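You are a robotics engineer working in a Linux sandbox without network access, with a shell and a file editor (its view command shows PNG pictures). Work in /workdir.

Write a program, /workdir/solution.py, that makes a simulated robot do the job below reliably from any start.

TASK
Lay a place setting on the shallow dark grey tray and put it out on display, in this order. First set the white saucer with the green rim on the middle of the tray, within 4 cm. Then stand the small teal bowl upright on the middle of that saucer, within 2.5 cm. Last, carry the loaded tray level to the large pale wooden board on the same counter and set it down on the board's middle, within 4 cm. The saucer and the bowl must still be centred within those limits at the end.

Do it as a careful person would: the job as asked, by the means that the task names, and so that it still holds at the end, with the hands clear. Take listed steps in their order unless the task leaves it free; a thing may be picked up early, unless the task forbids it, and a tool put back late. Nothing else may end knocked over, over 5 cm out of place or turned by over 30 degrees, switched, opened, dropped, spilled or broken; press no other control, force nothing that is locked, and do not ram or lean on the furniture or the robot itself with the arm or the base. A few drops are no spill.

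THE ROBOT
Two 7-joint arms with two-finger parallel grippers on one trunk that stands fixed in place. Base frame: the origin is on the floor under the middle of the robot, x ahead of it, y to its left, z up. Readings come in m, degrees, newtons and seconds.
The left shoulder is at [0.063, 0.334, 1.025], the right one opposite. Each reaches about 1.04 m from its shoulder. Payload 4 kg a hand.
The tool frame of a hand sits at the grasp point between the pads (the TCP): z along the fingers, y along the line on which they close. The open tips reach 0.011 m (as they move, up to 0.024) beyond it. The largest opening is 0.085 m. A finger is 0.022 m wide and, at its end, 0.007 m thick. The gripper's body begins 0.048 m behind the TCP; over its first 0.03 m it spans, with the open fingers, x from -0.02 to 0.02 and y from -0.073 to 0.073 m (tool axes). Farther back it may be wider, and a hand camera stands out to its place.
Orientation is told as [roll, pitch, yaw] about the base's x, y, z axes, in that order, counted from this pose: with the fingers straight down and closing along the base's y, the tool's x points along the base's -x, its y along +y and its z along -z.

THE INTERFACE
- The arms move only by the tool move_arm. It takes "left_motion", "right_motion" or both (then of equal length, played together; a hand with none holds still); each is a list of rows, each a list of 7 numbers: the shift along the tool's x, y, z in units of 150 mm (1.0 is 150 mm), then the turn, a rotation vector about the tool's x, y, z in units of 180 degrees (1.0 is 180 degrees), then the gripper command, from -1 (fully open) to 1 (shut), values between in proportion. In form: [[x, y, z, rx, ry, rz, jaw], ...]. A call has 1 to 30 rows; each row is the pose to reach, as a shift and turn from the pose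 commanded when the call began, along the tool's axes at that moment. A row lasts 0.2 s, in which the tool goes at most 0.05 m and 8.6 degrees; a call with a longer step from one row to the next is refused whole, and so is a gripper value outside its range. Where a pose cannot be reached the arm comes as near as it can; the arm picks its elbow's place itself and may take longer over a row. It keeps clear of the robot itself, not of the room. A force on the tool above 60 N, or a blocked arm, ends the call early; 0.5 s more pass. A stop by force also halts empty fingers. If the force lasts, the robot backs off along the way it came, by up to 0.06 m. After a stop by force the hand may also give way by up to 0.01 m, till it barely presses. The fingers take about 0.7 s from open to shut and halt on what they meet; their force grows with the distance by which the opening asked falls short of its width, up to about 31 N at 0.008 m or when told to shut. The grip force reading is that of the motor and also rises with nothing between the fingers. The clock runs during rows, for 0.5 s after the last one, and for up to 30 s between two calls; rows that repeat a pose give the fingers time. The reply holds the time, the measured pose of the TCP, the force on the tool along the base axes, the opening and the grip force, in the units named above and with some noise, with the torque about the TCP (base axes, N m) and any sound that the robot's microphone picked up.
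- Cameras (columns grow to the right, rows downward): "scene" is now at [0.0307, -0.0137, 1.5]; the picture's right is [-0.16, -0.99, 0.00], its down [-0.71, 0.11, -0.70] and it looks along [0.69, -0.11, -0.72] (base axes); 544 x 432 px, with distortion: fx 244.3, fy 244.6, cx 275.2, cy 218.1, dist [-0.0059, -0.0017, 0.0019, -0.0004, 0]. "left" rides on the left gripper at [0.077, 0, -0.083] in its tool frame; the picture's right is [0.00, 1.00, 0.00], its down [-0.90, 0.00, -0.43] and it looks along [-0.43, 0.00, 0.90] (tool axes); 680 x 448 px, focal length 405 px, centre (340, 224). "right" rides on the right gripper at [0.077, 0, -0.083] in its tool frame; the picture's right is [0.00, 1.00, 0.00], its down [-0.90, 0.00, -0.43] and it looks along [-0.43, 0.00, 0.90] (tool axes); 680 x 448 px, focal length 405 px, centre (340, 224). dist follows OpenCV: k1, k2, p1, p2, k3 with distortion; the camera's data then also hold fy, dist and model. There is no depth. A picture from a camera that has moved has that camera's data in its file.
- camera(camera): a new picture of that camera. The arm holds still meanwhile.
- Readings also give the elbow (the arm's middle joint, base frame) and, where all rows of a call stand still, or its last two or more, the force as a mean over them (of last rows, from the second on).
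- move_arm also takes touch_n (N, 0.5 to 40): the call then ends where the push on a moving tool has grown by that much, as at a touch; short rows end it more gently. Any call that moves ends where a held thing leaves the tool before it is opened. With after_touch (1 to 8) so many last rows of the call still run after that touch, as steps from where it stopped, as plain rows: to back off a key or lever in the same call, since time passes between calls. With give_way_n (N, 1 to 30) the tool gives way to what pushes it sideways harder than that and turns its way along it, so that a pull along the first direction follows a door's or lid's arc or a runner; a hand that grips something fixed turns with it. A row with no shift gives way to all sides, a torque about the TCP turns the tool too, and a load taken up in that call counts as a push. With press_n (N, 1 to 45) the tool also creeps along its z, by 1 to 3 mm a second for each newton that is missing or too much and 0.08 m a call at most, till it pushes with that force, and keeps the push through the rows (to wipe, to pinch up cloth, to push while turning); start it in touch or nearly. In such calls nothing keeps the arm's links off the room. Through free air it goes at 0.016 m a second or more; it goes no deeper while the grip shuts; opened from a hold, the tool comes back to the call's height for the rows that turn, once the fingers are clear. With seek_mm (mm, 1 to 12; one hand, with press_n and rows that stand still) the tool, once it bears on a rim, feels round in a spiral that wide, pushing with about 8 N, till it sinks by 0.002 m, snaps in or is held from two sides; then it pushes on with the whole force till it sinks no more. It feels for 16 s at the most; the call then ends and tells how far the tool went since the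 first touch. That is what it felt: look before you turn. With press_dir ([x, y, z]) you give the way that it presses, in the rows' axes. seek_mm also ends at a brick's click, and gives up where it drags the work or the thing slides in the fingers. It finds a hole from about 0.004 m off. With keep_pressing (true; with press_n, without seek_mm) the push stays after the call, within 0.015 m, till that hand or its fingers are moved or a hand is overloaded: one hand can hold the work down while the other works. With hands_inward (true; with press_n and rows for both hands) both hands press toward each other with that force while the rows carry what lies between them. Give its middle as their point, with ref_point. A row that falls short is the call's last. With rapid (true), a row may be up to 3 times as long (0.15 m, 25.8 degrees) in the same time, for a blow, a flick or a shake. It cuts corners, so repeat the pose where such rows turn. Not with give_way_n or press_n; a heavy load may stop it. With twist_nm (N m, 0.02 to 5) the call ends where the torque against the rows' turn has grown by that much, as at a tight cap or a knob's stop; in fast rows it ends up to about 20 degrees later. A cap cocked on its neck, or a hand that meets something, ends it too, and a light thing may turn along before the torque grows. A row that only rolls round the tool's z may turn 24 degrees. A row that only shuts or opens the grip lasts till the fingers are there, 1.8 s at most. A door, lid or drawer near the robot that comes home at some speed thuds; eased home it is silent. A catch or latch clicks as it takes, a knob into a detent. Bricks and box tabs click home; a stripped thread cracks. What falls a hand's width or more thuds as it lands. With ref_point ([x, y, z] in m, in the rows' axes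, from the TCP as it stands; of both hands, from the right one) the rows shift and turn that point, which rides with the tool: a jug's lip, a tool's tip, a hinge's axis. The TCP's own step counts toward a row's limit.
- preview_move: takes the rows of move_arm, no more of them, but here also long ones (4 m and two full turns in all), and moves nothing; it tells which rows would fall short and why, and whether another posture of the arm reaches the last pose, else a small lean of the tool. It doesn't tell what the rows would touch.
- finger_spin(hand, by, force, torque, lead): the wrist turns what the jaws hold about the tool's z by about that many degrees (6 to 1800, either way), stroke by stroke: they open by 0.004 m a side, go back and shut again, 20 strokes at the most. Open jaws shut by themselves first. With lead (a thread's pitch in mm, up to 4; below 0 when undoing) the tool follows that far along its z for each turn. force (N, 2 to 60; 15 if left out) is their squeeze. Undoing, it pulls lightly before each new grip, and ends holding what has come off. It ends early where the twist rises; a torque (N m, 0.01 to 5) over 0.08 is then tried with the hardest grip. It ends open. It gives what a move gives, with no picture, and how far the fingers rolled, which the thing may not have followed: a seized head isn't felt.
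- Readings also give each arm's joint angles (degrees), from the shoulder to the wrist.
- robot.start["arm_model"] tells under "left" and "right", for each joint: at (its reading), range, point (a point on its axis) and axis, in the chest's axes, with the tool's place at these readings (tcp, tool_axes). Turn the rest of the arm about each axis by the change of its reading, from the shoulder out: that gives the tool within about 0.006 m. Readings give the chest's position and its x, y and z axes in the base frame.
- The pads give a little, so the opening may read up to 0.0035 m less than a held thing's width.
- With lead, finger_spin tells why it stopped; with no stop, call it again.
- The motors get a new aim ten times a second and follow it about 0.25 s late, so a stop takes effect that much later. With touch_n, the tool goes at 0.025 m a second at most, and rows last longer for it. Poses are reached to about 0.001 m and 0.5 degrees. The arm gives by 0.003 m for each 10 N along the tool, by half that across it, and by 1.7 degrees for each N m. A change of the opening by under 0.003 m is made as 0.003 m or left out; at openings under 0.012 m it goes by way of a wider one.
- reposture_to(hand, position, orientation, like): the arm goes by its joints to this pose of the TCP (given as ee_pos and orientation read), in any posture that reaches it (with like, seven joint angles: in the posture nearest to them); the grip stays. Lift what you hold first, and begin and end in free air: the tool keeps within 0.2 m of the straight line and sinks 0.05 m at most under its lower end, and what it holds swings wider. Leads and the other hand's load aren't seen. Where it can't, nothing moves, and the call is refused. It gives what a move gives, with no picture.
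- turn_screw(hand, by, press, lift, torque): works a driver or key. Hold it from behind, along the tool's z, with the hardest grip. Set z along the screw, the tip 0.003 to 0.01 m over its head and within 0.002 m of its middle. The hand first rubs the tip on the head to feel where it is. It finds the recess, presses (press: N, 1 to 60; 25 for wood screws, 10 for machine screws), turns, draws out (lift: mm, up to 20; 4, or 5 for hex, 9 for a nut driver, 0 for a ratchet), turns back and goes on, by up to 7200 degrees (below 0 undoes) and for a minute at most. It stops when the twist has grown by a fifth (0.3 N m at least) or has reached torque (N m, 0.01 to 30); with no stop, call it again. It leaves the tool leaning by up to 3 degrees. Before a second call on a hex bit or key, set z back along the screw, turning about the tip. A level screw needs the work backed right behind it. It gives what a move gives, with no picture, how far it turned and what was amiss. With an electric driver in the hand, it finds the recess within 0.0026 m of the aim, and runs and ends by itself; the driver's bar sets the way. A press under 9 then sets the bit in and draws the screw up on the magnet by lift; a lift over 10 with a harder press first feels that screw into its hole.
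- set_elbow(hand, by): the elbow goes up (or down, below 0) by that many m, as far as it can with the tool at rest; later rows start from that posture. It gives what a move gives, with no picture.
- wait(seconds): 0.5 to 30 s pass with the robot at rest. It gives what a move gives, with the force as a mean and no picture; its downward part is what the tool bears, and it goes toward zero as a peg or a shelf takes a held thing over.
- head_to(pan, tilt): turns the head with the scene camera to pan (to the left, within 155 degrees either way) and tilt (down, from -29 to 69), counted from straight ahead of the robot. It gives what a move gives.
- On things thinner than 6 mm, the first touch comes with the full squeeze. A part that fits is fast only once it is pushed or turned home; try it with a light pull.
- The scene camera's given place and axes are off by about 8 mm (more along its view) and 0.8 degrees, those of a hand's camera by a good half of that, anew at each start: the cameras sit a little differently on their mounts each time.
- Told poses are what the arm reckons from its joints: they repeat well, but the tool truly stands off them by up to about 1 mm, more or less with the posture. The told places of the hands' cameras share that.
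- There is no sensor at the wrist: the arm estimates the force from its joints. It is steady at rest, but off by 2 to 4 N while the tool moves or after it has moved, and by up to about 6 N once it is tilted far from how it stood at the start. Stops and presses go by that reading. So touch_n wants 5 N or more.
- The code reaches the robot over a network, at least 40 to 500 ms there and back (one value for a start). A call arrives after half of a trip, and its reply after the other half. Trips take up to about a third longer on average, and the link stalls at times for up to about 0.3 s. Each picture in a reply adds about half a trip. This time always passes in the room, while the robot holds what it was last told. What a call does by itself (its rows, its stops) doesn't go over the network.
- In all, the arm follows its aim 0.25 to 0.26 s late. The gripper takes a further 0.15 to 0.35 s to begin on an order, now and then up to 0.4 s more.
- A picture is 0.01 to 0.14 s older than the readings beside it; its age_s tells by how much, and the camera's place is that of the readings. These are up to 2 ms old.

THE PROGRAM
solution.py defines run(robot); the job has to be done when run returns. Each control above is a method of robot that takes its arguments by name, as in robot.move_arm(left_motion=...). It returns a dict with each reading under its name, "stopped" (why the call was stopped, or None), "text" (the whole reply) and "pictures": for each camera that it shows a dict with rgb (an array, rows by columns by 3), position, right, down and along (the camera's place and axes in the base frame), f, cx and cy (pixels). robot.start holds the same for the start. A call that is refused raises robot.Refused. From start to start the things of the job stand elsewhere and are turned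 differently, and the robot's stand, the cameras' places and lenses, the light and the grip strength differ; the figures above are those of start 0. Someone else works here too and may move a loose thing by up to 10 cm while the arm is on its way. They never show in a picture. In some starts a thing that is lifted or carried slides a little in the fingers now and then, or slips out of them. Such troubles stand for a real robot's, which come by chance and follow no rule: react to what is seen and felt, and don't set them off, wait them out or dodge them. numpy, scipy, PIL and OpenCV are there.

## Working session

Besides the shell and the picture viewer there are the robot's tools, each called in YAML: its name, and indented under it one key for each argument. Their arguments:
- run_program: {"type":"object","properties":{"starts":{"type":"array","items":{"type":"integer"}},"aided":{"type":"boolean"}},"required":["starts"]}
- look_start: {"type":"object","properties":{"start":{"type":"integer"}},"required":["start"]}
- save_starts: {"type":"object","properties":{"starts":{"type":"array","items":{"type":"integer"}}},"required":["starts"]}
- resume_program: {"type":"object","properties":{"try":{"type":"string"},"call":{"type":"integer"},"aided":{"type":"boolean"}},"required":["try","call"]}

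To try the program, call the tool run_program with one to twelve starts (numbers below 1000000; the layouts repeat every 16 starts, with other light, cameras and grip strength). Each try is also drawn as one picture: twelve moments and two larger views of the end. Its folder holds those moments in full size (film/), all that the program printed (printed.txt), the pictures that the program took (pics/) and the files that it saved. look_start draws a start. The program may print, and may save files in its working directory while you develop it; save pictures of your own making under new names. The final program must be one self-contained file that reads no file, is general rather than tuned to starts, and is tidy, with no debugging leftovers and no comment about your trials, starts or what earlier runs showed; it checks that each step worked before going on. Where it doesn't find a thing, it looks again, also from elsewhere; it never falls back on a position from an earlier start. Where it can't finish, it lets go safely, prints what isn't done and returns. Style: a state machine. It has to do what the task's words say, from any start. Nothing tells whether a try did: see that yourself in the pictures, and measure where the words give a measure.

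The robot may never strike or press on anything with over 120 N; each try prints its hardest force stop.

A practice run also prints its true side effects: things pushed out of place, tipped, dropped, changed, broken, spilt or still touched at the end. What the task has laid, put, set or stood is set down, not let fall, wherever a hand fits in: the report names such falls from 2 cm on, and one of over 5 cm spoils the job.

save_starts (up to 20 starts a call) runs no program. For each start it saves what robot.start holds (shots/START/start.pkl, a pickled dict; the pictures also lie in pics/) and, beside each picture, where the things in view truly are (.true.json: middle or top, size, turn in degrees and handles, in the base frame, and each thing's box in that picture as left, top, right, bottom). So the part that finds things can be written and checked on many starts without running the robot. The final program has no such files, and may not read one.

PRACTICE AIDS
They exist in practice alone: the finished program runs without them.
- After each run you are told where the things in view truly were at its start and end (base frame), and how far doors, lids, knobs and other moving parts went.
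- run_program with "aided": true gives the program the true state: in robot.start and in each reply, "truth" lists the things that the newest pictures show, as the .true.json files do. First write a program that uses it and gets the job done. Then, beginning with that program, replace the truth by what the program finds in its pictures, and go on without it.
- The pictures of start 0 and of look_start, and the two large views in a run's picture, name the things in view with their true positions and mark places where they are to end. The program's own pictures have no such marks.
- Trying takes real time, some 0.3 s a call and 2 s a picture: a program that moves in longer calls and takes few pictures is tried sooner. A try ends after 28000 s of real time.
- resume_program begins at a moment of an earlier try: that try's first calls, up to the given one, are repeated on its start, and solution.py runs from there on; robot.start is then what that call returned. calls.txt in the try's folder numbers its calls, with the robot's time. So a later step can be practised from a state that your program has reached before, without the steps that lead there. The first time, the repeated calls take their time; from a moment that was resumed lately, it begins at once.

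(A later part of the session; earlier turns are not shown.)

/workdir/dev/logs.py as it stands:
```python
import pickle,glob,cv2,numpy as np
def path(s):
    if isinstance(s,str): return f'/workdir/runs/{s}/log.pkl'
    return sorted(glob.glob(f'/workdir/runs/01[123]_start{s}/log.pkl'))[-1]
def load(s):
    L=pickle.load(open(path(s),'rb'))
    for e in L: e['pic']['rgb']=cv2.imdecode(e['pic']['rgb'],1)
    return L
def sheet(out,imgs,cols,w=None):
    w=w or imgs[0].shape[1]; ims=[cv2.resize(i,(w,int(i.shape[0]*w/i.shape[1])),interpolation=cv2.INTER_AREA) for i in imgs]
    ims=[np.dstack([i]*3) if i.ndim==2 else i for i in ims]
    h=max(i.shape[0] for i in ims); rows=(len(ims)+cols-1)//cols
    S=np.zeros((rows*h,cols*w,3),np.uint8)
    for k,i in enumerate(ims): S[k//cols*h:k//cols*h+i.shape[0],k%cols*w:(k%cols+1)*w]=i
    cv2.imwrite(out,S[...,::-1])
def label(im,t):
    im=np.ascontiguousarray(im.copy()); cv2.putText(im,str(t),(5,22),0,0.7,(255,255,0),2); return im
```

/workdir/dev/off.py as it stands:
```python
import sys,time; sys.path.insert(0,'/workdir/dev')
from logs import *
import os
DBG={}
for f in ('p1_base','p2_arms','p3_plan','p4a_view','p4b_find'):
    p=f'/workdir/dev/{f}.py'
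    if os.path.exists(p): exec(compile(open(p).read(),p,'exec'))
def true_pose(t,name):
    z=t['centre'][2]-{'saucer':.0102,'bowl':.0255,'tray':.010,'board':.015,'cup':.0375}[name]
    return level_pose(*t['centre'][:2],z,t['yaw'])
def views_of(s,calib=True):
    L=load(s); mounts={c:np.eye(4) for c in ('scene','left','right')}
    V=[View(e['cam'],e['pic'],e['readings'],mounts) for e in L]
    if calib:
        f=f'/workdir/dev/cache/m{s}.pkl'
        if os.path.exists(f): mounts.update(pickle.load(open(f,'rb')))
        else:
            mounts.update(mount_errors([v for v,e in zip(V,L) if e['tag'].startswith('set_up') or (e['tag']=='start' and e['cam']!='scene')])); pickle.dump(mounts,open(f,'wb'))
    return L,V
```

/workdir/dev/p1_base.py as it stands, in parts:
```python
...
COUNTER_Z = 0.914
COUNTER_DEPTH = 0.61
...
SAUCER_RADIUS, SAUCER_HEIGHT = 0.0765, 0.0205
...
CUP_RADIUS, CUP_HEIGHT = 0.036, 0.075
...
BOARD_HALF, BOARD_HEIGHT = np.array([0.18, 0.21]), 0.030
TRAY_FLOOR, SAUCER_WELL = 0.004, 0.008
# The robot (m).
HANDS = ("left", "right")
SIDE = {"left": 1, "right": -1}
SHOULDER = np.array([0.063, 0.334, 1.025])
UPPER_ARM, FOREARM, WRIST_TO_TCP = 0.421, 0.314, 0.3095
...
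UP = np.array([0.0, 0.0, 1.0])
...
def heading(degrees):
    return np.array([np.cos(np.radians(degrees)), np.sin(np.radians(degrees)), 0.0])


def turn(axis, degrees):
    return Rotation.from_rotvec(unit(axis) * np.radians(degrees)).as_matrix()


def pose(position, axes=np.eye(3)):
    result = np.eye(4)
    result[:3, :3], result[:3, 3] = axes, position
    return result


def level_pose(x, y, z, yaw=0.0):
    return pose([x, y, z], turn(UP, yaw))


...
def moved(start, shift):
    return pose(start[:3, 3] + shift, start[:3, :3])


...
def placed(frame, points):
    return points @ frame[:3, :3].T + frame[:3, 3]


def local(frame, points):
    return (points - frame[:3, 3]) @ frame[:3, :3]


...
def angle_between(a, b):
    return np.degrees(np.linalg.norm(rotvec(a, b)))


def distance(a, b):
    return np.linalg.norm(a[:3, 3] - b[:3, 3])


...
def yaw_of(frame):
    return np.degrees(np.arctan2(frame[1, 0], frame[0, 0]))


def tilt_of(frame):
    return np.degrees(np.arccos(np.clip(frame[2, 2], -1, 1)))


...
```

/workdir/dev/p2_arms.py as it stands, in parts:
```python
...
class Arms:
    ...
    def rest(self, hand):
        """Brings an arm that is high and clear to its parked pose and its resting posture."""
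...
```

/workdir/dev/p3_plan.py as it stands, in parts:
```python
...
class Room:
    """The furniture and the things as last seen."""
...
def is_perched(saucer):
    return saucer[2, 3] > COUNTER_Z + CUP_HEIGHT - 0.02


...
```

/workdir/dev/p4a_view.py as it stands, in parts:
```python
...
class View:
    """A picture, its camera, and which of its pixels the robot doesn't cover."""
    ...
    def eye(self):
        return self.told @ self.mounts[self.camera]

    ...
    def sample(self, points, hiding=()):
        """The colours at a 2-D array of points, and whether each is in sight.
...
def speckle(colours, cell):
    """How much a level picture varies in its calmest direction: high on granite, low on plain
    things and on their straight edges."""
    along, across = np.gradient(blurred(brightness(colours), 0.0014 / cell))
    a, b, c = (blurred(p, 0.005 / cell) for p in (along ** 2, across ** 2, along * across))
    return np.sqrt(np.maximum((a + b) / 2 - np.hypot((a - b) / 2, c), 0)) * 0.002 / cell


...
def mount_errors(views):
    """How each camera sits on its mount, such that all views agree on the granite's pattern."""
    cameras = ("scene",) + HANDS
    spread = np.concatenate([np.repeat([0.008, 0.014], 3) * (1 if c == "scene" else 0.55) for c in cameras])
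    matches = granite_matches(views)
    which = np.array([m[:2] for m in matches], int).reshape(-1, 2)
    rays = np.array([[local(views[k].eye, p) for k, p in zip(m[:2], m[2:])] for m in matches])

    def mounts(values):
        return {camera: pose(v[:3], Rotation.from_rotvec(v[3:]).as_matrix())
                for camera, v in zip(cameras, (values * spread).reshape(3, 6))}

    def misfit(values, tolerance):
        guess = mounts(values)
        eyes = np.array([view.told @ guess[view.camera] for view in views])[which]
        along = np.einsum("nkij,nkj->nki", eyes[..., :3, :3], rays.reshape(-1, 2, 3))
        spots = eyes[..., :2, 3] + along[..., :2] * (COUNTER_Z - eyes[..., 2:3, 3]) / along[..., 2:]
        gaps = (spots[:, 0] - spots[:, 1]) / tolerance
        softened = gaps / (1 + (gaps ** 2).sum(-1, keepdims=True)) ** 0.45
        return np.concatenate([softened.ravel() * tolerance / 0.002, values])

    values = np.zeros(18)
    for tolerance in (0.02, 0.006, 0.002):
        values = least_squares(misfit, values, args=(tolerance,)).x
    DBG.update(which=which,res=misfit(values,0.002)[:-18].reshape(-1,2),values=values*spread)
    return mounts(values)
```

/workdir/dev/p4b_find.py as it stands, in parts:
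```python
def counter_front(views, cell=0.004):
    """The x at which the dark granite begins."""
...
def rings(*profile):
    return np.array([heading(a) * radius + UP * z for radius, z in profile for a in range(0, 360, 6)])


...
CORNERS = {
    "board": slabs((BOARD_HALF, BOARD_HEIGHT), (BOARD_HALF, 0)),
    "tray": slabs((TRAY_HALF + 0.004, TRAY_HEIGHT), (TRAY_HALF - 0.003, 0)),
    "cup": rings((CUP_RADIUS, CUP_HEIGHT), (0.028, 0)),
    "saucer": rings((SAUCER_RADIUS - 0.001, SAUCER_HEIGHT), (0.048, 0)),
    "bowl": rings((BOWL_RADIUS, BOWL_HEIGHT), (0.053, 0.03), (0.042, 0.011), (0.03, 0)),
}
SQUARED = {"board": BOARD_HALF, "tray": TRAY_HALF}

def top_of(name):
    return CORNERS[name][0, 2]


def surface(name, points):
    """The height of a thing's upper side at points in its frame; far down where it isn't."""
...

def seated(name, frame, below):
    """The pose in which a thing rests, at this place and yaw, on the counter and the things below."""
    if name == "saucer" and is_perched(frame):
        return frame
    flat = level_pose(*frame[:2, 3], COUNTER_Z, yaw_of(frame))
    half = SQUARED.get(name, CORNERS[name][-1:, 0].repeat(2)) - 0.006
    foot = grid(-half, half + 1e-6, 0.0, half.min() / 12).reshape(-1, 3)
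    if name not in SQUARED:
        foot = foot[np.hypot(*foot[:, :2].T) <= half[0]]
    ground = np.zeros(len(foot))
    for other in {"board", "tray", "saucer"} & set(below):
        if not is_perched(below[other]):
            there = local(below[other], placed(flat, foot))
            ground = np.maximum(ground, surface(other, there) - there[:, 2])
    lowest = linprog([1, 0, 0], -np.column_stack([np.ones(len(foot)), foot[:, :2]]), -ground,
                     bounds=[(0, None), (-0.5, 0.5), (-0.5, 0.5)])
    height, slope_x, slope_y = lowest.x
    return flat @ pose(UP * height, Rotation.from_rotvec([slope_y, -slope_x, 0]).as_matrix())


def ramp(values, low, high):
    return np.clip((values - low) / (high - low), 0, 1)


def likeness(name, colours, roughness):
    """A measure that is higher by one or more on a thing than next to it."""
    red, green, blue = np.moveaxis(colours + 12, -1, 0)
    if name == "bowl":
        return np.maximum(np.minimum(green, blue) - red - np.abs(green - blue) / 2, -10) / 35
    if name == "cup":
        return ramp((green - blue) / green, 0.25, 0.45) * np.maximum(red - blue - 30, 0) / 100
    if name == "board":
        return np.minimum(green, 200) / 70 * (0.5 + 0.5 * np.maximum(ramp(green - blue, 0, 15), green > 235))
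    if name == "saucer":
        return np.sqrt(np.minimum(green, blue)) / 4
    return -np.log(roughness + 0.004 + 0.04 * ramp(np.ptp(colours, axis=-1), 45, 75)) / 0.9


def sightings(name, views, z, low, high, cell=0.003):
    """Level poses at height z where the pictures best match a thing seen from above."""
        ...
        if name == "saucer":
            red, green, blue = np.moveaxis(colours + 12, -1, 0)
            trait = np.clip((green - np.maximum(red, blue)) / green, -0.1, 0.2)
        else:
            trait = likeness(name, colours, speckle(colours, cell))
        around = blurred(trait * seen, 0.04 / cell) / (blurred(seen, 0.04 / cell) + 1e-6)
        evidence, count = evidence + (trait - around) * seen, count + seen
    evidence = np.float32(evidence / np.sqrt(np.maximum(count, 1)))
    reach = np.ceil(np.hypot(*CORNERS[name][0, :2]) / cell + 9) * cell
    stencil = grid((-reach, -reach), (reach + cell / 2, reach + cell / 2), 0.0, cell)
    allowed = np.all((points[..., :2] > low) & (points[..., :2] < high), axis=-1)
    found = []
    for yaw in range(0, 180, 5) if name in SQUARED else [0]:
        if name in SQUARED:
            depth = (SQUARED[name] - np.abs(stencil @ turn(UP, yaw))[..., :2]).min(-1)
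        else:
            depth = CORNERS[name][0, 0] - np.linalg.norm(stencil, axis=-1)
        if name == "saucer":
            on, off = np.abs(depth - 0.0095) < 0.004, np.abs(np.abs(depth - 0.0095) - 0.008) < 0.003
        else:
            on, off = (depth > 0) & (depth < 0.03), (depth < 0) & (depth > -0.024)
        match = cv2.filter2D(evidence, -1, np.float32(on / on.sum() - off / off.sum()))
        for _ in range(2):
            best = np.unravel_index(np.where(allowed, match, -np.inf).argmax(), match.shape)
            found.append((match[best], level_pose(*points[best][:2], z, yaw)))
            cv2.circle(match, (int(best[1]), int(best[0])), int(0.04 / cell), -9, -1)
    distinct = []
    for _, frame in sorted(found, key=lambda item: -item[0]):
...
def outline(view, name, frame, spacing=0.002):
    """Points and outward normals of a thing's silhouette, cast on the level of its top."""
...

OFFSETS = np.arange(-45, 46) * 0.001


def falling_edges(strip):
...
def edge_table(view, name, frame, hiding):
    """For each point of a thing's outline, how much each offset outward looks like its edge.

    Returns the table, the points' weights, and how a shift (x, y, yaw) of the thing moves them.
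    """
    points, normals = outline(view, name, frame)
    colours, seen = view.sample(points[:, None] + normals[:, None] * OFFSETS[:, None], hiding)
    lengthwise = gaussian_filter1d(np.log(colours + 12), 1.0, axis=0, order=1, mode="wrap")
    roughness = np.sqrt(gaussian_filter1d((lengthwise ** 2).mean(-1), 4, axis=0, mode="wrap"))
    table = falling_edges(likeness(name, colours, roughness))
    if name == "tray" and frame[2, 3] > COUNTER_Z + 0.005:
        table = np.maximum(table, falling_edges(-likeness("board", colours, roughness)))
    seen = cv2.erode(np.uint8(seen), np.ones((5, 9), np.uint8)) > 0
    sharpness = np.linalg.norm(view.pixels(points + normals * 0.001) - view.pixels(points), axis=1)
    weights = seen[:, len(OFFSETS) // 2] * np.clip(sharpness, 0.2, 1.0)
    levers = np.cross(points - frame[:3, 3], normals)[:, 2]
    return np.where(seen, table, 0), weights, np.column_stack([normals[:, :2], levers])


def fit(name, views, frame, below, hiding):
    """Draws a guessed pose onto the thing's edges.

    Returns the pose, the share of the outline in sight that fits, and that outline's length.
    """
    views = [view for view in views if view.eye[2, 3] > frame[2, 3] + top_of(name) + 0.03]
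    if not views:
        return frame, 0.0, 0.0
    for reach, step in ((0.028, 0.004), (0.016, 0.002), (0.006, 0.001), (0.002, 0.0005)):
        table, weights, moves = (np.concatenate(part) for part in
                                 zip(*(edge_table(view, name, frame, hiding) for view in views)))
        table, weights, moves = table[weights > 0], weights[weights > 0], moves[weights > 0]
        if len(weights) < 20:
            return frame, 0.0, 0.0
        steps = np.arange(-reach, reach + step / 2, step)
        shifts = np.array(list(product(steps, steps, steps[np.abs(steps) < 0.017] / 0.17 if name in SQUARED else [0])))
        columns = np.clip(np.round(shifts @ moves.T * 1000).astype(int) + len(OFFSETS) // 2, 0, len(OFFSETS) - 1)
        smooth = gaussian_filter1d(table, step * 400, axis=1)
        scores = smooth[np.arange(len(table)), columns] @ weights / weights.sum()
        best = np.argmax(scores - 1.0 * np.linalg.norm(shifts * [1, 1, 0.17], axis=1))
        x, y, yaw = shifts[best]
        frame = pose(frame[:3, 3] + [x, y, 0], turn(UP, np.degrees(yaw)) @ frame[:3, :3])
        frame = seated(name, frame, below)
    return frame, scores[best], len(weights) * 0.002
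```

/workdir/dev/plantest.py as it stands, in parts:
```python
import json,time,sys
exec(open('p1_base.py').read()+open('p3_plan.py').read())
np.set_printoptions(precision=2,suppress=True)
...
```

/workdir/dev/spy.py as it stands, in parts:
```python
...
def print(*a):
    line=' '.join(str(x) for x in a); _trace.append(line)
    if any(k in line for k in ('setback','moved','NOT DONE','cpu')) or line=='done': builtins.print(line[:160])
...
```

```bash
cd /workdir/dev; python3 - <<'E'
p='p4b_find.py'; t=open(p).read()
t=t.replace('rings((CUP_RADIUS, CUP_HEIGHT), (0.028, 0))','rings((CUP_RADIUS - 0.001, CUP_HEIGHT), (0.030, 0))')
t=t.replace('rings((SAUCER_RADIUS - 0.001, SAUCER_HEIGHT), (0.048, 0))','rings((SAUCER_RADIUS - 0.001, SAUCER_HEIGHT), (0.0755, 0.018), (0.048, 0))')
t=t.replace('(0.053, 0.03), (0.042, 0.011), (0.03, 0))','(0.051, 0.03), (0.040, 0.012), (0.03, 0))')
a=t.index('def fit(')
t=t[:a]+'''# How far a fit looks from its guess, and in what steps (m), from coarse to fine.
STAGES = ((0.028, 0.004), (0.016, 0.002), (0.006, 0.001), (0.002, 0.0005))


def fit(name, views, frame, others, stages=STAGES):
    """Draws a guessed pose onto a thing's edges, resting it on those of the others that it can.

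    Returns the pose, and how well the part of the outline that is in sight fits, from 0 to 1.
    """
    order = list(CORNERS)
    below = {other: others[other] for other in order[:order.index(name)] if other in others}
    for reach, step in stages:
        top = frame[2, 3] + top_of(name)
        hiding = [placed(there, CORNERS[other]) for other, there in others.items()
                  if other != name and there[2, 3] + top_of(other) > top + 0.004]
        tables = [edge_table(view, name, frame, hiding) for view in views if view.eye[2, 3] > top + 0.03]
        if sum(np.count_nonzero(weights) for _, weights, _ in tables) < 25:
            return frame, 0.0
        table, weights, moves = (np.concatenate(part) for part in zip(*tables))
        table, weights, moves = table[weights > 0], weights[weights > 0], moves[weights > 0]
        steps = np.arange(-reach, reach + step / 2, step)
        shifts = np.array(list(product(steps, steps, steps[abs(steps) < 0.017] if name in SQUARED else [0])))
        columns = np.round(shifts @ (moves * [1, 1, 1 / 0.17]).T * 1000).astype(int) + len(OFFSETS) // 2
        table = gaussian_filter1d(table, step * 400, axis=1)
        scores = table[np.arange(len(table)), np.clip(columns, 0, len(OFFSETS) - 1)] @ weights / weights.sum()
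        best = np.argmax(scores - 2 * np.linalg.norm(shifts, axis=1))
        x, y, swing = shifts[best]
        frame = pose(frame[:3, 3] + [x, y, 0], turn(UP, np.degrees(swing / 0.17)) @ frame[:3, :3])
        frame = seated(name, frame, below)
    return frame, scores[best]


def search(name, views, others, low, high):
    """The best pose of a thing within level bounds, on whatever it may rest, and its fit."""
    levels = [COUNTER_Z] + [PERCH_Z] * (name == "saucer")
    for base in list(CORNERS)[:list(CORNERS).index(name)]:
        if base in BEDS and base in others and name != "cup":
            level = others[base][2, 3] + BEDS[base]
            levels += [level] * bool(level < PERCH_Z and np.abs(np.subtract(levels, level)).min() > 0.014)
    fits = [fit(name, views, guess, others) for z in levels for guess in sightings(name, views, z, low, high)]
    DBG['fits']=fits
    return max(fits, key=lambda found: found[1])


'''
t=t.replace('SQUARED = {','BEDS = {"board": BOARD_HEIGHT, "tray": TRAY_FLOOR, "saucer": SAUCER_WELL}\nPERCH_Z = COUNTER_Z + CUP_HEIGHT\nSQUARED = {')
t=t.replace('for other in {"board", "tray", "saucer"} & set(below):','for other in set(BEDS) & set(below):')
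t=t.replace('''    if name == "saucer" and is_perched(frame):
        return frame''','''    if name == "saucer" and is_perched(frame):
        return frame''')
open(p,'w').write(t)
E
cat > e5.py <<'E'
from off import *
import collections
from multiprocessing import Pool
cv2.setNumThreads(1)
def one(s):
    L,V=views_of(s); out=[]; front=counter_front(V[1:11])
    for i,(e,v) in enumerate(zip(L,V)):
        if not e['tag'].startswith('look'): continue
        T={n:true_pose(t,n) for n,t in e['truth'].items()}; things={}; t0=time.time(); sec={}
        for n in CORNERS:
            if n=='cup' and is_perched(T['saucer']): continue
            things[n],sc=search(n,[v],things,(front+.02,-.72),(front+.58,.66))
            sec[n]=sc,max([q for f,q in DBG['fits'] if distance(f,T[n])>.02 or (n in SQUARED and 8<angle_between(f,T[n])<172)]+[0])
        for n in things:
            things[n],sc=fit(n,[v],things[n],things,STAGES[2:])
            out.append((e['tag'],n,s,distance(things[n],T[n])*1000,sec[n][0],sc,sec[n][1],time.time()-t0))
    return out
if __name__=='__main__':
    R=collections.defaultdict(list)
    for o in Pool(2).map(one,eval(sys.argv[1]) if len(sys.argv)>1 else range(16)):
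        for tag,n,*r in o: R[tag,n].append(r)
    for k,a in sorted(R.items()):
        a=np.array(a,float); print(k,'err rms %.1f max %.1f(s%d) first %.2f.. final %.2f..%.2f wrong<=%.2f margin>=%.2f(s%d) t %.1f'%(np.sqrt((a[:,1]**2).mean()),a[:,1].max(),a[a[:,1].argmax(),0],a[:,2].min(),a[:,3].min(),a[:,3].max(),a[:,4].max(),(a[:,2]-a[:,4]).min(),a[(a[:,2]-a[:,4]).argmin(),0],a[:,5].mean()))
E
export OMP_NUM_THREADS=1 OPENBLAS_NUM_THREADS=1; time python3 e5.py
```

```text
('look:None', 'board') err rms 1.9 max 4.1(s11) first 0.52.. final 0.50..0.78 wrong<=0.48 margin>=0.20(s10) t 2.8
('look:None', 'bowl') err rms 1.9 max 4.2(s0) first 0.52.. final 0.52..0.74 wrong<=0.33 margin>=0.28(s12) t 2.9
('look:None', 'saucer') err rms 1.2 max 2.2(s6) first 0.75.. final 0.75..0.88 wrong<=0.43 margin>=0.38(s13) t 2.9
('look:None', 'tray') err rms 189.1 max 679.5(s5) first 0.28.. final 0.28..0.72 wrong<=0.53 margin>=0.00(s5) t 2.9
('look:bowl', 'board') err rms 1.8 max 4.1(s11) first 0.52.. final 0.52..0.78 wrong<=0.48 margin>=0.20(s10) t 3.0
('look:bowl', 'bowl') err rms 2.4 max 7.1(s5) first 0.55.. final 0.55..0.77 wrong<=0.33 margin>=0.26(s6) t 3.1
('look:bowl', 'cup') err rms 1.6 max 2.7(s6) first 0.60.. final 0.60..0.74 wrong<=0.18 margin>=0.44(s13) t 3.1
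('look:bowl', 'saucer') err rms 2.2 max 4.5(s11) first 0.47.. final 0.68..0.89 wrong<=0.42 margin>=0.14(s13) t 3.1
('look:bowl', 'tray') err rms 165.7 max 721.8(s5) first 0.29.. final 0.29..0.72 wrong<=0.50 margin>=0.00(s5) t 3.0
('look:saucer', 'board') err rms 1.9 max 4.1(s11) first 0.54.. final 0.58..0.78 wrong<=0.49 margin>=0.20(s10) t 3.0
('look:saucer', 'bowl') err rms 10.9 max 42.7(s3) first 0.53.. final 0.53..0.78 wrong<=0.60 margin>=0.00(s3) t 3.1
('look:saucer', 'cup') err rms 1.5 max 2.7(s6) first 0.60.. final 0.60..0.74 wrong<=0.17 margin>=0.44(s13) t 3.1
('look:saucer', 'saucer') err rms 107.9 max 431.6(s3) first 0.21.. final 0.14..0.89 wrong<=0.33 margin>=0.00(s3) t 3.1
('look:saucer', 'tray') err rms 215.0 max 722.3(s5) first 0.29.. final 0.29..0.72 wrong<=0.53 margin>=0.00(s5) t 3.1
('look:tray', 'board') err rms 1.8 max 4.1(s11) first 0.49.. final 0.54..0.75 wrong<=0.45 margin>=0.15(s10) t 2.8
('look:tray', 'bowl') err rms 6.0 max 21.1(s10) first 0.45.. final 0.45..0.79 wrong<=0.45 margin>=0.00(s10) t 2.9
('look:tray', 'cup') err rms 1.4 max 2.7(s6) first 0.61.. final 0.61..0.74 wrong<=0.18 margin>=0.45(s13) t 2.9
('look:tray', 'saucer') err rms 5.8 max 21.9(s10) first 0.31.. final 0.45..0.84 wrong<=0.41 margin>=0.00(s10) t 2.9
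('look:tray', 'tray') err rms 169.8 max 694.0(s5) first 0.23.. final 0.23..0.64 wrong<=0.46 margin>=0.00(s5) t 2.8
real	1m47.562s
user	3m25.739s
sys	0m6.621s
```

```bash
cd /workdir/dev; export OMP_NUM_THREADS=1 OPENBLAS_NUM_THREADS=1; sed -i 's/^    reach = np.ceil(np.hypot(\*CORNERS/    DBG["ev"]=evidence\n&/' p4b_find.py; cat > e6.py <<'E'
from off import *
ims=[]
for s,i,n in eval(sys.argv[1]):
    L,V=views_of(s); front=counter_front(V[1:11]); T=true_pose(L[i]['truth'][n],n)
    g=sightings(n,[V[i]],T[2,3],(front+.02,-.72),(front+.58,.66))
    ev=DBG['ev']; im=np.uint8(np.clip(128+ev*(700 if n=='saucer' else 90),0,255)); im=np.dstack([im]*3).copy()
    for f,c in [(T,(0,255,0))]+[(f,(255,0,0)) for f in g]:
        p=(f[:2,3]-[front+.02-.25,-.97])/.003; cv2.circle(im,(int(p[1]),int(p[0])),3,c,-1)
    ims.append(label(im[::-1,::-1],f'{s} {i} {n}'))
sheet('../pics/a.png',ims,3,620)
E
python3 e6.py "[(5,12,'tray'),(5,-1,'tray'),(9,12,'tray'),(3,17,'saucer'),(10,-1,'saucer'),(13,-1,'saucer')]"
```

```text
(no output)
```

View /workdir/pics/a.png

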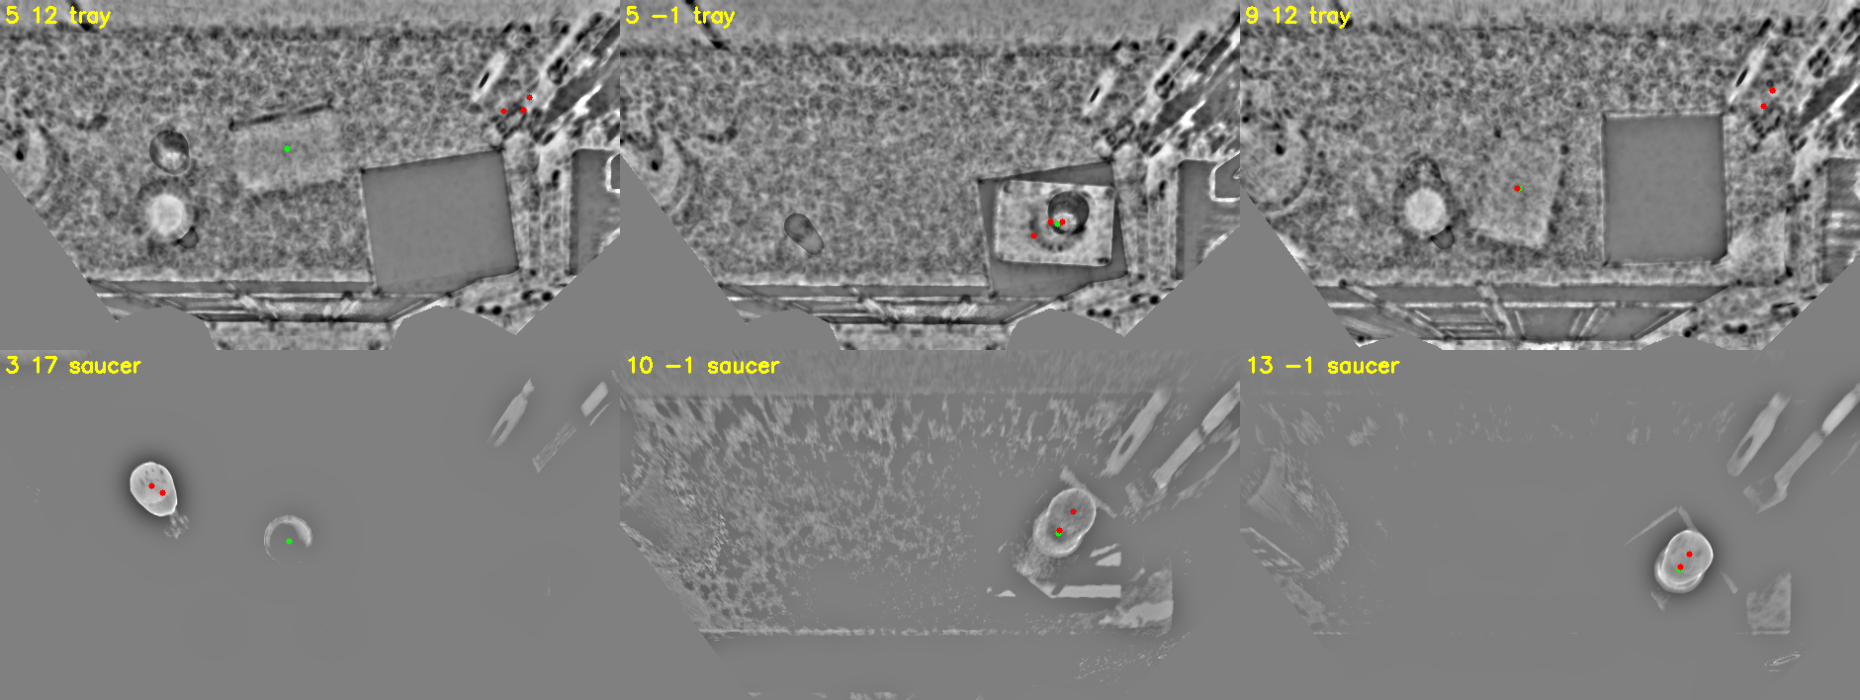

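```bash
cd /workdir/dev; export OMP_NUM_THREADS=1 OPENBLAS_NUM_THREADS=1; python3 - <<'E'
p='p4b_find.py'; t=open(p).read()
t=t.replace('''        if name == "saucer":
            red, green, blue = np.moveaxis(colours + 12, -1, 0)
            trait = np.clip((green - np.maximum(red, blue)) / green, -0.1, 0.2)
        else:
            trait = likeness(name, colours, speckle(colours, cell))
''','''        trait = likeness(name, colours, np.minimum(speckle(colours, cell) + ramp(colours[..., 1], 120, 900), 0.03))
        if name == "tray":
            trait = np.maximum(trait, -np.log(0.026) / 0.9)
''')
t=t.replace('''            on, off = np.abs(depth - 0.0095) < 0.004, np.abs(np.abs(depth - 0.0095) - 0.008) < 0.003
''','''            on = (np.abs(depth - 0.0025) < 0.0025) | (np.abs(depth - 0.017) < 0.002)
            off = (np.abs(depth - 0.0095) < 0.003) | (np.abs(depth + 0.005) < 0.003)
''')
t=t.replace('''    fits = [fit(name''','''    high = np.subtract(high, [CORNERS[name][:, 0].max(), 0])
    fits = [fit(name''')
open(p,'w').write(t)
E
sed -i 's/(front+.02,-.72),(front+.58,.66)/(front+.02,-.64),(front+.61,.66)/' e5.py; sed -i 's/(front+.02,-.72),(front+.58,.66)/(front+.02,-.64),(front+.5,.66)/; s/-.97\]/-.89]/; s/700 if/60 if/' e6.py;  time python3 e5.py
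```

```text
('look:None', 'board') err rms 1.8 max 4.1(s11) first 0.52.. final 0.53..0.78 wrong<=0.48 margin>=0.20(s10) t 2.8
('look:None', 'bowl') err rms 2.0 max 4.2(s0) first 0.52.. final 0.52..0.74 wrong<=0.31 margin>=0.23(s10) t 2.8
('look:None', 'saucer') err rms 1.2 max 2.2(s6) first 0.75.. final 0.75..0.88 wrong<=0.43 margin>=0.37(s13) t 2.8
('look:None', 'tray') err rms 7.8 max 30.6(s10) first 0.39.. final 0.39..0.72 wrong<=0.50 margin>=0.00(s10) t 2.8
('look:bowl', 'board') err rms 1.8 max 4.1(s11) first 0.52.. final 0.52..0.78 wrong<=0.48 margin>=0.20(s10) t 2.9
('look:bowl', 'bowl') err rms 1.8 max 2.9(s0) first 0.55.. final 0.55..0.77 wrong<=0.33 margin>=0.30(s12) t 3.0
('look:bowl', 'cup') err rms 1.6 max 2.7(s6) first 0.60.. final 0.60..0.74 wrong<=0.18 margin>=0.44(s13) t 2.9
('look:bowl', 'saucer') err rms 2.2 max 4.5(s11) first 0.47.. final 0.68..0.89 wrong<=0.42 margin>=0.14(s13) t 3.0
('look:bowl', 'tray') err rms 9.7 max 30.6(s10) first 0.28.. final 0.32..0.72 wrong<=0.51 margin>=0.00(s5) t 2.9
('look:saucer', 'board') err rms 1.9 max 4.1(s11) first 0.54.. final 0.54..0.78 wrong<=0.49 margin>=0.20(s10) t 2.9
('look:saucer', 'bowl') err rms 2.0 max 3.2(s9) first 0.53.. final 0.53..0.78 wrong<=0.27 margin>=0.33(s10) t 2.9
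('look:saucer', 'cup') err rms 1.6 max 2.7(s6) first 0.60.. final 0.60..0.74 wrong<=0.18 margin>=0.44(s13) t 2.9
('look:saucer', 'saucer') err rms 1.3 max 3.0(s11) first 0.73.. final 0.73..0.89 wrong<=0.33 margin>=0.40(s0) t 2.9
('look:saucer', 'tray') err rms 7.9 max 31.1(s10) first 0.40.. final 0.39..0.72 wrong<=0.49 margin>=0.00(s10) t 2.9
('look:tray', 'board') err rms 1.8 max 4.1(s11) first 0.49.. final 0.55..0.75 wrong<=0.45 margin>=0.15(s10) t 2.7
('look:tray', 'bowl') err rms 3.0 max 6.1(s3) first 0.56.. final 0.56..0.79 wrong<=0.26 margin>=0.40(s6) t 2.8
('look:tray', 'cup') err rms 1.6 max 2.7(s6) first 0.61.. final 0.61..0.74 wrong<=0.18 margin>=0.44(s13) t 2.7
('look:tray', 'saucer') err rms 2.6 max 6.3(s11) first 0.47.. final 0.66..0.84 wrong<=0.41 margin>=0.11(s13) t 2.7
('look:tray', 'tray') err rms 3.2 max 4.9(s10) first 0.35.. final 0.35..0.64 wrong<=0.51 margin>=0.04(s15) t 2.7
real	1m44.359s
user	3m17.270s
sys	0m6.723s
```

```bash
cd /workdir/dev; export OMP_NUM_THREADS=1 OPENBLAS_NUM_THREADS=1; python3 - <<'E'
p='p4b_find.py'; t=open(p).read()
a=t.index('# How far a fit looks')
t=t[:a]+'''def nudged(name, views, frame, others, reach, step):
    """The pose within reach (m) of a guess that best meets a thing's edges, and how well the part
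    of its outline that is in sight then fits, from 0 to 1."""
    top = frame[2, 3] + top_of(name)
    hiding = [placed(there, CORNERS[other]) for other, there in others.items()
              if other != name and there[2, 3] + top_of(other) > top + 0.004]
    tables = [edge_table(view, name, frame, hiding) for view in views if view.eye[2, 3] > top + 0.03]
    if sum(np.count_nonzero(weights) for _, weights, _ in tables) < 25:
        return frame, 0.0
    table, weights, moves = (np.concatenate(part) for part in zip(*tables))
    table, weights, moves = table[weights > 0], weights[weights > 0], moves[weights > 0]
    steps = np.arange(-reach, reach + step / 2, step)
    shifts = np.array(list(product(steps, steps, steps[abs(steps) < 0.017] if name in SQUARED else [0])))
    columns = np.round(np.interp(shifts @ moves.T, OFFSETS, range(len(OFFSETS)))).astype(int)
    table = gaussian_filter1d(table, step * 400, axis=1)
    scores = table[np.arange(len(table)), columns] @ weights / weights.sum()
    best = np.argmax(scores - 2 * np.linalg.norm(shifts, axis=1))
    x, y, swing = shifts[best]
    return pose(frame[:3, 3] + [x, y, 0], turn(UP, np.degrees(swing / LEVER)) @ frame[:3, :3]), scores[best]


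def polished(name, views, frame, others):
    for reach, step in ((0.006, 0.001), (0.002, 0.0005)):
        frame, quality = nudged(name, views, frame, others, reach, step)
        frame = seated(name, frame, others)
    return frame, quality


def fitted(name, views, guess, others):
    """Draws a rough guess onto a thing's edges and rests it on what is under it."""
    frame, _ = nudged(name, views, guess, others, 0.028, 0.004)
    frame, _ = nudged(name, views, frame, others, 0.012, 0.002)
    for _ in range(3):
        before, frame = frame, seated(name, frame, others)
        if distance(before, frame) < 0.002:
            break
        frame, _ = nudged(name, views, frame, others, 0.021, 0.003)
    return polished(name, views, frame, others)


def search(name, views, others, low, high):
    """The best pose of a thing within level bounds, and its fit."""
    levels = [COUNTER_Z] + [PERCH_Z] * (name == "saucer")
    for base, there in bases(name, others).items():
        if np.abs(np.subtract(levels, there[2, 3] + BEDS[base])).min() > 0.014:
            levels.append(there[2, 3] + BEDS[base])
    fits = [fitted(name, views, guess, others) for z in levels for guess in sightings(name, views, z, low, high)]
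    DBG['fits']=fits
    return max(fits, key=lambda found: found[1])


class Eyes:
    """Takes pictures and keeps the room's things up to date."""

    GOOD_FIT = 0.3

    def __init__(self, robot, arms, room):
        self.robot, self.arms, self.room = robot, arms, room
        self.mounts = {camera: np.eye(4) for camera in CAMERAS}

    def view(self, camera, reply=None):
        reply = reply or self.robot.camera(camera=camera)
        return View(camera, reply["pictures"][camera], self.arms.readings, self.mounts)

    def calibrate(self, views):
        self.mounts.update(mount_errors(views))
        self.room.front = counter_front([view for view in views if view.camera in HANDS])

    def survey(self, views):
        """Searches the whole counter; returns the names of the things of the job that it missed."""
        last, things, front = self.room.things, {}, self.room.front
        for name in ("board", "tray", "saucer", "bowl", "cup"):
            if name == "cup" and is_perched(things["saucer"]):
                continue
            low, high = (front + 0.02, -0.64), (front + COUNTER_DEPTH - CORNERS[name][0, 0], 0.66)
            fits = [search(name, views, things, low, high)]
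            if name in last:
                fits.append(polished(name, views, seated(name, last[name], things), things))
            things[name] = max(fits, key=lambda found: found[1])[0]
        fits = {name: polished(name, views, frame, things) for name, frame in things.items()}
        self.room.things = {name: frame for name, (frame, quality) in fits.items() if quality > self.GOOD_FIT}
        DBG['q']={n:round(q,2) for n,(f,q) in fits.items()}
        if "saucer" in self.room.things and is_perched(self.room["saucer"]):
            self.room.things["cup"] = level_pose(*self.room["saucer"][:2, 3], COUNTER_Z)
        elif "cup" in last:
            self.room.things.setdefault("cup", last["cup"])
        return [name for name in things if name not in self.room.things and name != "cup"]

    def relocate(self, name, views):
        """Finds a thing again near its place; returns how far it has gone, or None if it isn't seen."""
        before, things = self.room[name], self.room.things
        frame, quality = polished(name, views, before, things)
        rival, rival_quality = search(name, views, things, before[:2, 3] - 0.14, before[:2, 3] + 0.14)
        DBG['q']=(round(quality,2),round(rival_quality,2),round(distance(rival,before)*1000))
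        if rival_quality > quality + 0.12:
            frame, quality = rival, rival_quality
        if quality < self.GOOD_FIT:
            return None
        if name in SQUARED and angle_between(before, frame) > 90:
            frame = frame @ level_pose(0, 0, 0, 180)
        things[name] = frame
        return distance(before, frame) + 0.002 * angle_between(before, frame)


'''
t=t.replace('''def seated(name, frame, below):
    """The pose in which a thing rests, at this place and yaw, on the counter and the things below."""''','''def bases(name, others):
    """Those of the others on which a thing can rest."""
    lower = list(CORNERS)[:list(CORNERS).index(name)]
    return {base: others[base] for base in lower if base in others and not is_perched(others[base])}


def seated(name, frame, others):
    """The pose in which a thing comes to rest at this place and yaw."""''')
t=t.replace('''    for other in set(BEDS) & set(below):
        if not is_perched(below[other]):
            there = local(below[other], placed(flat, foot))
            ground = np.maximum(ground, surface(other, there) - there[:, 2])
''','''    for base, there in bases(name, others).items():
        points = local(there, placed(flat, foot))
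        ground = np.maximum(ground, surface(base, points) - points[:, 2])
''')
cup='    "cup": rings((CUP_RADIUS - 0.001, CUP_HEIGHT), (0.030, 0)),\n'
t=t.replace(cup,'')
t=t.replace('(0.040, 0.012), (0.03, 0)),\n','(0.040, 0.012), (0.03, 0)),\n'+cup)
t=t.replace("lower = list(CORNERS)[:list(CORNERS).index(name)]","lower = list(BEDS)[:list(CORNERS).index(name)]")
t=t.replace('OFFSETS = np.arange(-45, 46) * 0.001\n','OFFSETS = np.arange(-45, 46) * 0.001\nLEVER = 0.17  # A turn counts as the shift that it makes this far from the middle.\n')
t=t.replace('levers = np.cross(points - frame[:3, 3], normals)[:, 2]','levers = np.cross(points - frame[:3, 3], normals)[:, 2] / LEVER')
open(p,'w').write(t)
p='p1_base.py'; t=open(p).read()
t=t.replace('HANDS = ("left", "right")\n','HANDS = ("left", "right")\nCAMERAS = ("scene", *HANDS)\n'); open(p,'w').write(t)
p='p4a_view.py'; t=open(p).read()
t=t.replace('    cameras = ("scene",) + HANDS\n','').replace('for c in cameras]','for c in CAMERAS]').replace('zip(cameras,','zip(CAMERAS,'); open(p,'w').write(t)
E
cat > e5.py <<'E'
from off import *
import collections
from multiprocessing import Pool
cv2.setNumThreads(1)
def err(f,T,n): return distance(f,T)*1000+(3*abs((yaw_of(f)-yaw_of(T)+90)%180-90) if n in SQUARED else 0)
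def one(s):
    L,V=views_of(s); out=[]; room=Room(); eyes=Eyes(None,None,room); room.front=counter_front(V[1:11]); i=0
    while i<len(L):
        e=L[i]; tag=e['tag']; T={n:true_pose(t,n) for n,t in e['truth'].items()}; t0=time.time(); k=1
        if tag.startswith('look'):
            room.things={}
            vs=V[1:11]+[V[i]] if tag=='look:None' else [V[i]]
            miss=eyes.survey(vs)
            for n,q in DBG['q'].items(): out.append((tag,n,s,err(room[n],T[n],n) if n in room.things else 999,q,0,time.time()-t0))
        elif tag.startswith(('take','carry')):
            h=tag.split(':')[1]; n=h if tag.startswith('take') else {'saucer':'tray','bowl':'saucer','tray':'board'}[h]
            k={'take_dish':1,'take_tray':2,'carry_dish':2,'carry_tray':3}[tag.split(':')[0]]
            T={n:true_pose(t,n) for n,t in L[i+k-1]['truth'].items()}
            for mv in (0,1):
                rng=np.random.default_rng(s*100+i); room.things=dict(T)
                room.things[n]=moved(T[n],heading(rng.uniform(0,360))*rng.uniform(.03,.1) if mv else [*rng.normal(0,.0015,2),0])
                r=eyes.relocate(n,V[i:i+k]); q=DBG['q']
                out.append((tag+(' MOVED' if mv else ''),n,s,err(room[n],T[n],n) if r is not None else 999,q[mv],q[0] if mv else q[1]-q[0],time.time()-t0))
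        i+=k
    return out
if __name__=='__main__':
    R=collections.defaultdict(list)
    for o in Pool(2).map(one,eval(sys.argv[1]) if len(sys.argv)>1 else range(16)):
        for tag,n,*r in o: R[tag,n].append(r)
    for k,a in sorted(R.items()):
        a=np.array(a,float); g=a[:,1]<14; print(*k,len(a),'rms %.1f max %.1f q %.2f..%.2f other<=%.2f t %.1f'%(np.sqrt((a[g,1]**2).mean()),a[g,1].max(),a[g,2].min(),a[:,2].max(),a[:,3].max(),a[:,4].mean()),[(int(r[0]),int(r[1]),float(r[2]),float(r[3].round(2))) for r in a[~g]][:8])
E
time python3 e5.py
```

```text
carry_dish:bowl saucer 16 rms 1.2 max 2.6 q 0.83..0.94 other<=0.01 t 0.4 []
carry_dish:bowl MOVED saucer 16 rms 1.1 max 2.5 q 0.83..0.95 other<=0.16 t 0.8 []
carry_dish:saucer tray 16 rms 2.5 max 3.5 q 0.50..0.74 other<=0.01 t 1.7 []
carry_dish:saucer MOVED tray 16 rms 3.4 max 8.6 q 0.50..0.74 other<=0.56 t 3.3 [(6, 52, 0.54, 0.51), (10, 53, 0.54, 0.08)]
carry_tray:tray board 16 rms 2.9 max 5.5 q 0.55..0.79 other<=0.00 t 0.9 []
carry_tray:tray MOVED board 16 rms 3.0 max 6.8 q 0.55..0.79 other<=0.48 t 1.9 []
look:None board 16 rms 2.1 max 4.0 q 0.64..0.78 other<=0.00 t 14.6 []
look:None bowl 16 rms 2.0 max 3.6 q 0.78..0.92 other<=0.00 t 14.6 []
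look:None saucer 16 rms 1.1 max 1.6 q 0.82..0.91 other<=0.00 t 14.6 []
look:None tray 16 rms 1.6 max 2.4 q 0.63..0.80 other<=0.00 t 14.6 []
look:bowl board 19 rms 2.2 max 4.1 q 0.52..0.78 other<=0.00 t 3.0 []
look:bowl bowl 19 rms 1.7 max 3.0 q 0.55..0.77 other<=0.00 t 3.0 []
look:bowl cup 19 rms 1.6 max 2.7 q 0.60..0.74 other<=0.00 t 3.0 []
look:bowl saucer 19 rms 2.0 max 4.1 q 0.68..0.89 other<=0.00 t 3.0 []
look:bowl tray 19 rms 2.3 max 3.4 q 0.45..0.72 other<=0.00 t 3.0 [(5, 30, 0.32, 0.0), (10, 30, 0.38, 0.0)]
look:saucer board 16 rms 2.2 max 4.1 q 0.54..0.78 other<=0.00 t 3.0 []
look:saucer bowl 16 rms 1.9 max 3.0 q 0.53..0.77 other<=0.00 t 3.0 []
look:saucer cup 16 rms 1.6 max 2.7 q 0.60..0.74 other<=0.00 t 3.0 []
look:saucer saucer 16 rms 1.2 max 3.0 q 0.73..0.89 other<=0.00 t 3.0 []
look:saucer tray 16 rms 2.3 max 4.1 q 0.39..0.72 other<=0.00 t 3.0 [(10, 31, 0.41, 0.0)]
look:tray board 18 rms 2.2 max 4.1 q 0.55..0.75 other<=0.00 t 3.1 []
look:tray bowl 18 rms 3.1 max 6.1 q 0.56..0.79 other<=0.00 t 3.1 []
look:tray cup 18 rms 1.5 max 2.7 q 0.61..0.74 other<=0.00 t 3.1 []
look:tray saucer 18 rms 2.6 max 6.0 q 0.65..0.84 other<=0.00 t 3.1 []
look:tray tray 18 rms 4.5 max 8.7 q 0.35..0.64 other<=0.00 t 3.1 []
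take_dish:bowl bowl 38 rms 2.2 max 4.0 q 0.82..0.96 other<=0.01 t 0.2 []
take_dish:bowl MOVED bowl 38 rms 2.1 max 4.3 q 0.81..0.96 other<=0.17 t 0.3 []
take_dish:saucer saucer 32 rms 2.9 max 6.4 q 0.39..0.70 other<=0.02 t 0.2 []
take_dish:saucer MOVED saucer 32 rms 2.8 max 6.3 q 0.42..0.70 other<=0.20 t 0.4 []
take_tray:tray tray 36 rms 2.4 max 6.9 q 0.75..0.93 other<=0.01 t 1.5 []
take_tray:tray MOVED tray 36 rms 2.0 max 3.6 q 0.75..0.93 other<=0.79 t 3.1 [(0, 30, 0.72, 0.16), (1, 21, 0.8, 0.3), (2, 43, 0.83, 0.12), (3, 34, 0.62, 0.15), (4, 29, 0.82, 0.06), (4, 47, 0.91, 0.24), (5, 21, 0.79, 0.37), (5, 23, 0.79, 0.26)]
real	5m22.573s
user	10m17.653s
sys	0m10.067s
```

```bash
cd /workdir/dev; export OMP_NUM_THREADS=1 OPENBLAS_NUM_THREADS=1; cat > e7.py <<'E'
from off import *
np.set_printoptions(precision=3,suppress=True,linewidth=200)
ims=[]
for s,i in eval(sys.argv[1]):
    L,V=views_of(s); front=counter_front(V[1:11]); T={n:true_pose(t,n) for n,t in L[i]['truth'].items()}; n='tray'; v=V[i]
    o={'board':T['board']}
    for g in sightings(n,[v],T[n][2,3],(front+.02,-.64),(front+.5,.66)):
        f,q=fitted(n,[v],g,o); f1,q1=nudged(n,[v],g,o,.028,.004); print(s,'guess',g[:2,3]-T[n][:2,3],round(yaw_of(g)-yaw_of(T[n])),'->',f1[:2,3]-T[n][:2,3],round(q1,2),'->',f[:3,3]-T[n][:3,3],round(yaw_of(f)-yaw_of(T[n])),round(tilt_of(f)),round(q,2))
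    print('true',polished(n,[v],T[n],o)[1])
    tb,w,_=edge_table(v,n,T[n],[placed(T['board'],CORNERS['board'])]); p,nr=outline(v,n,T[n]); c,_=v.sample(p[:,None]+nr[:,None]*OFFSETS[:,None])
    ims.append(np.vstack([np.uint8(np.clip(c.transpose(1,0,2)*1.7,0,255)),np.dstack([np.uint8(np.clip(tb.T*200+60,0,255))]*3)]))
sheet('../pics/a.png',ims,1,1300)
E
python3 e7.py "[(10,17),(5,22)]"
```

```text
10 guess [-0.026 -0.003] -1 -> [-0.03  -0.003] 0.31 -> [-0.031 -0.001  0.   ] 0 0 0.4
10 guess [0.055 0.009] 4 -> [0.059 0.009] 0.24 -> [0.06  0.008 0.   ] 0 0 0.33
10 guess [ 0.022 -0.048] -86 -> [ 0.026 -0.044] 0.36 -> [ 0.015 -0.048  0.017] -90 6 0.31
true 0.4093492034625508
5 guess [-0.006  0.002] 9 -> [ 0.01  -0.002] 0.16 -> [ 0.012 -0.002  0.   ] 7 0 0.21
5 guess [-0.006 -0.004] 164 -> [-0.01  -0.012] 0.12 -> [-0.012 -0.013  0.   ] 161 0 0.18
5 guess [0.102 0.62 ] 164 -> [0.102 0.632] 0.11 -> [0.102 0.633 0.   ] 168 0 0.14
true 0.35214859291248213
```

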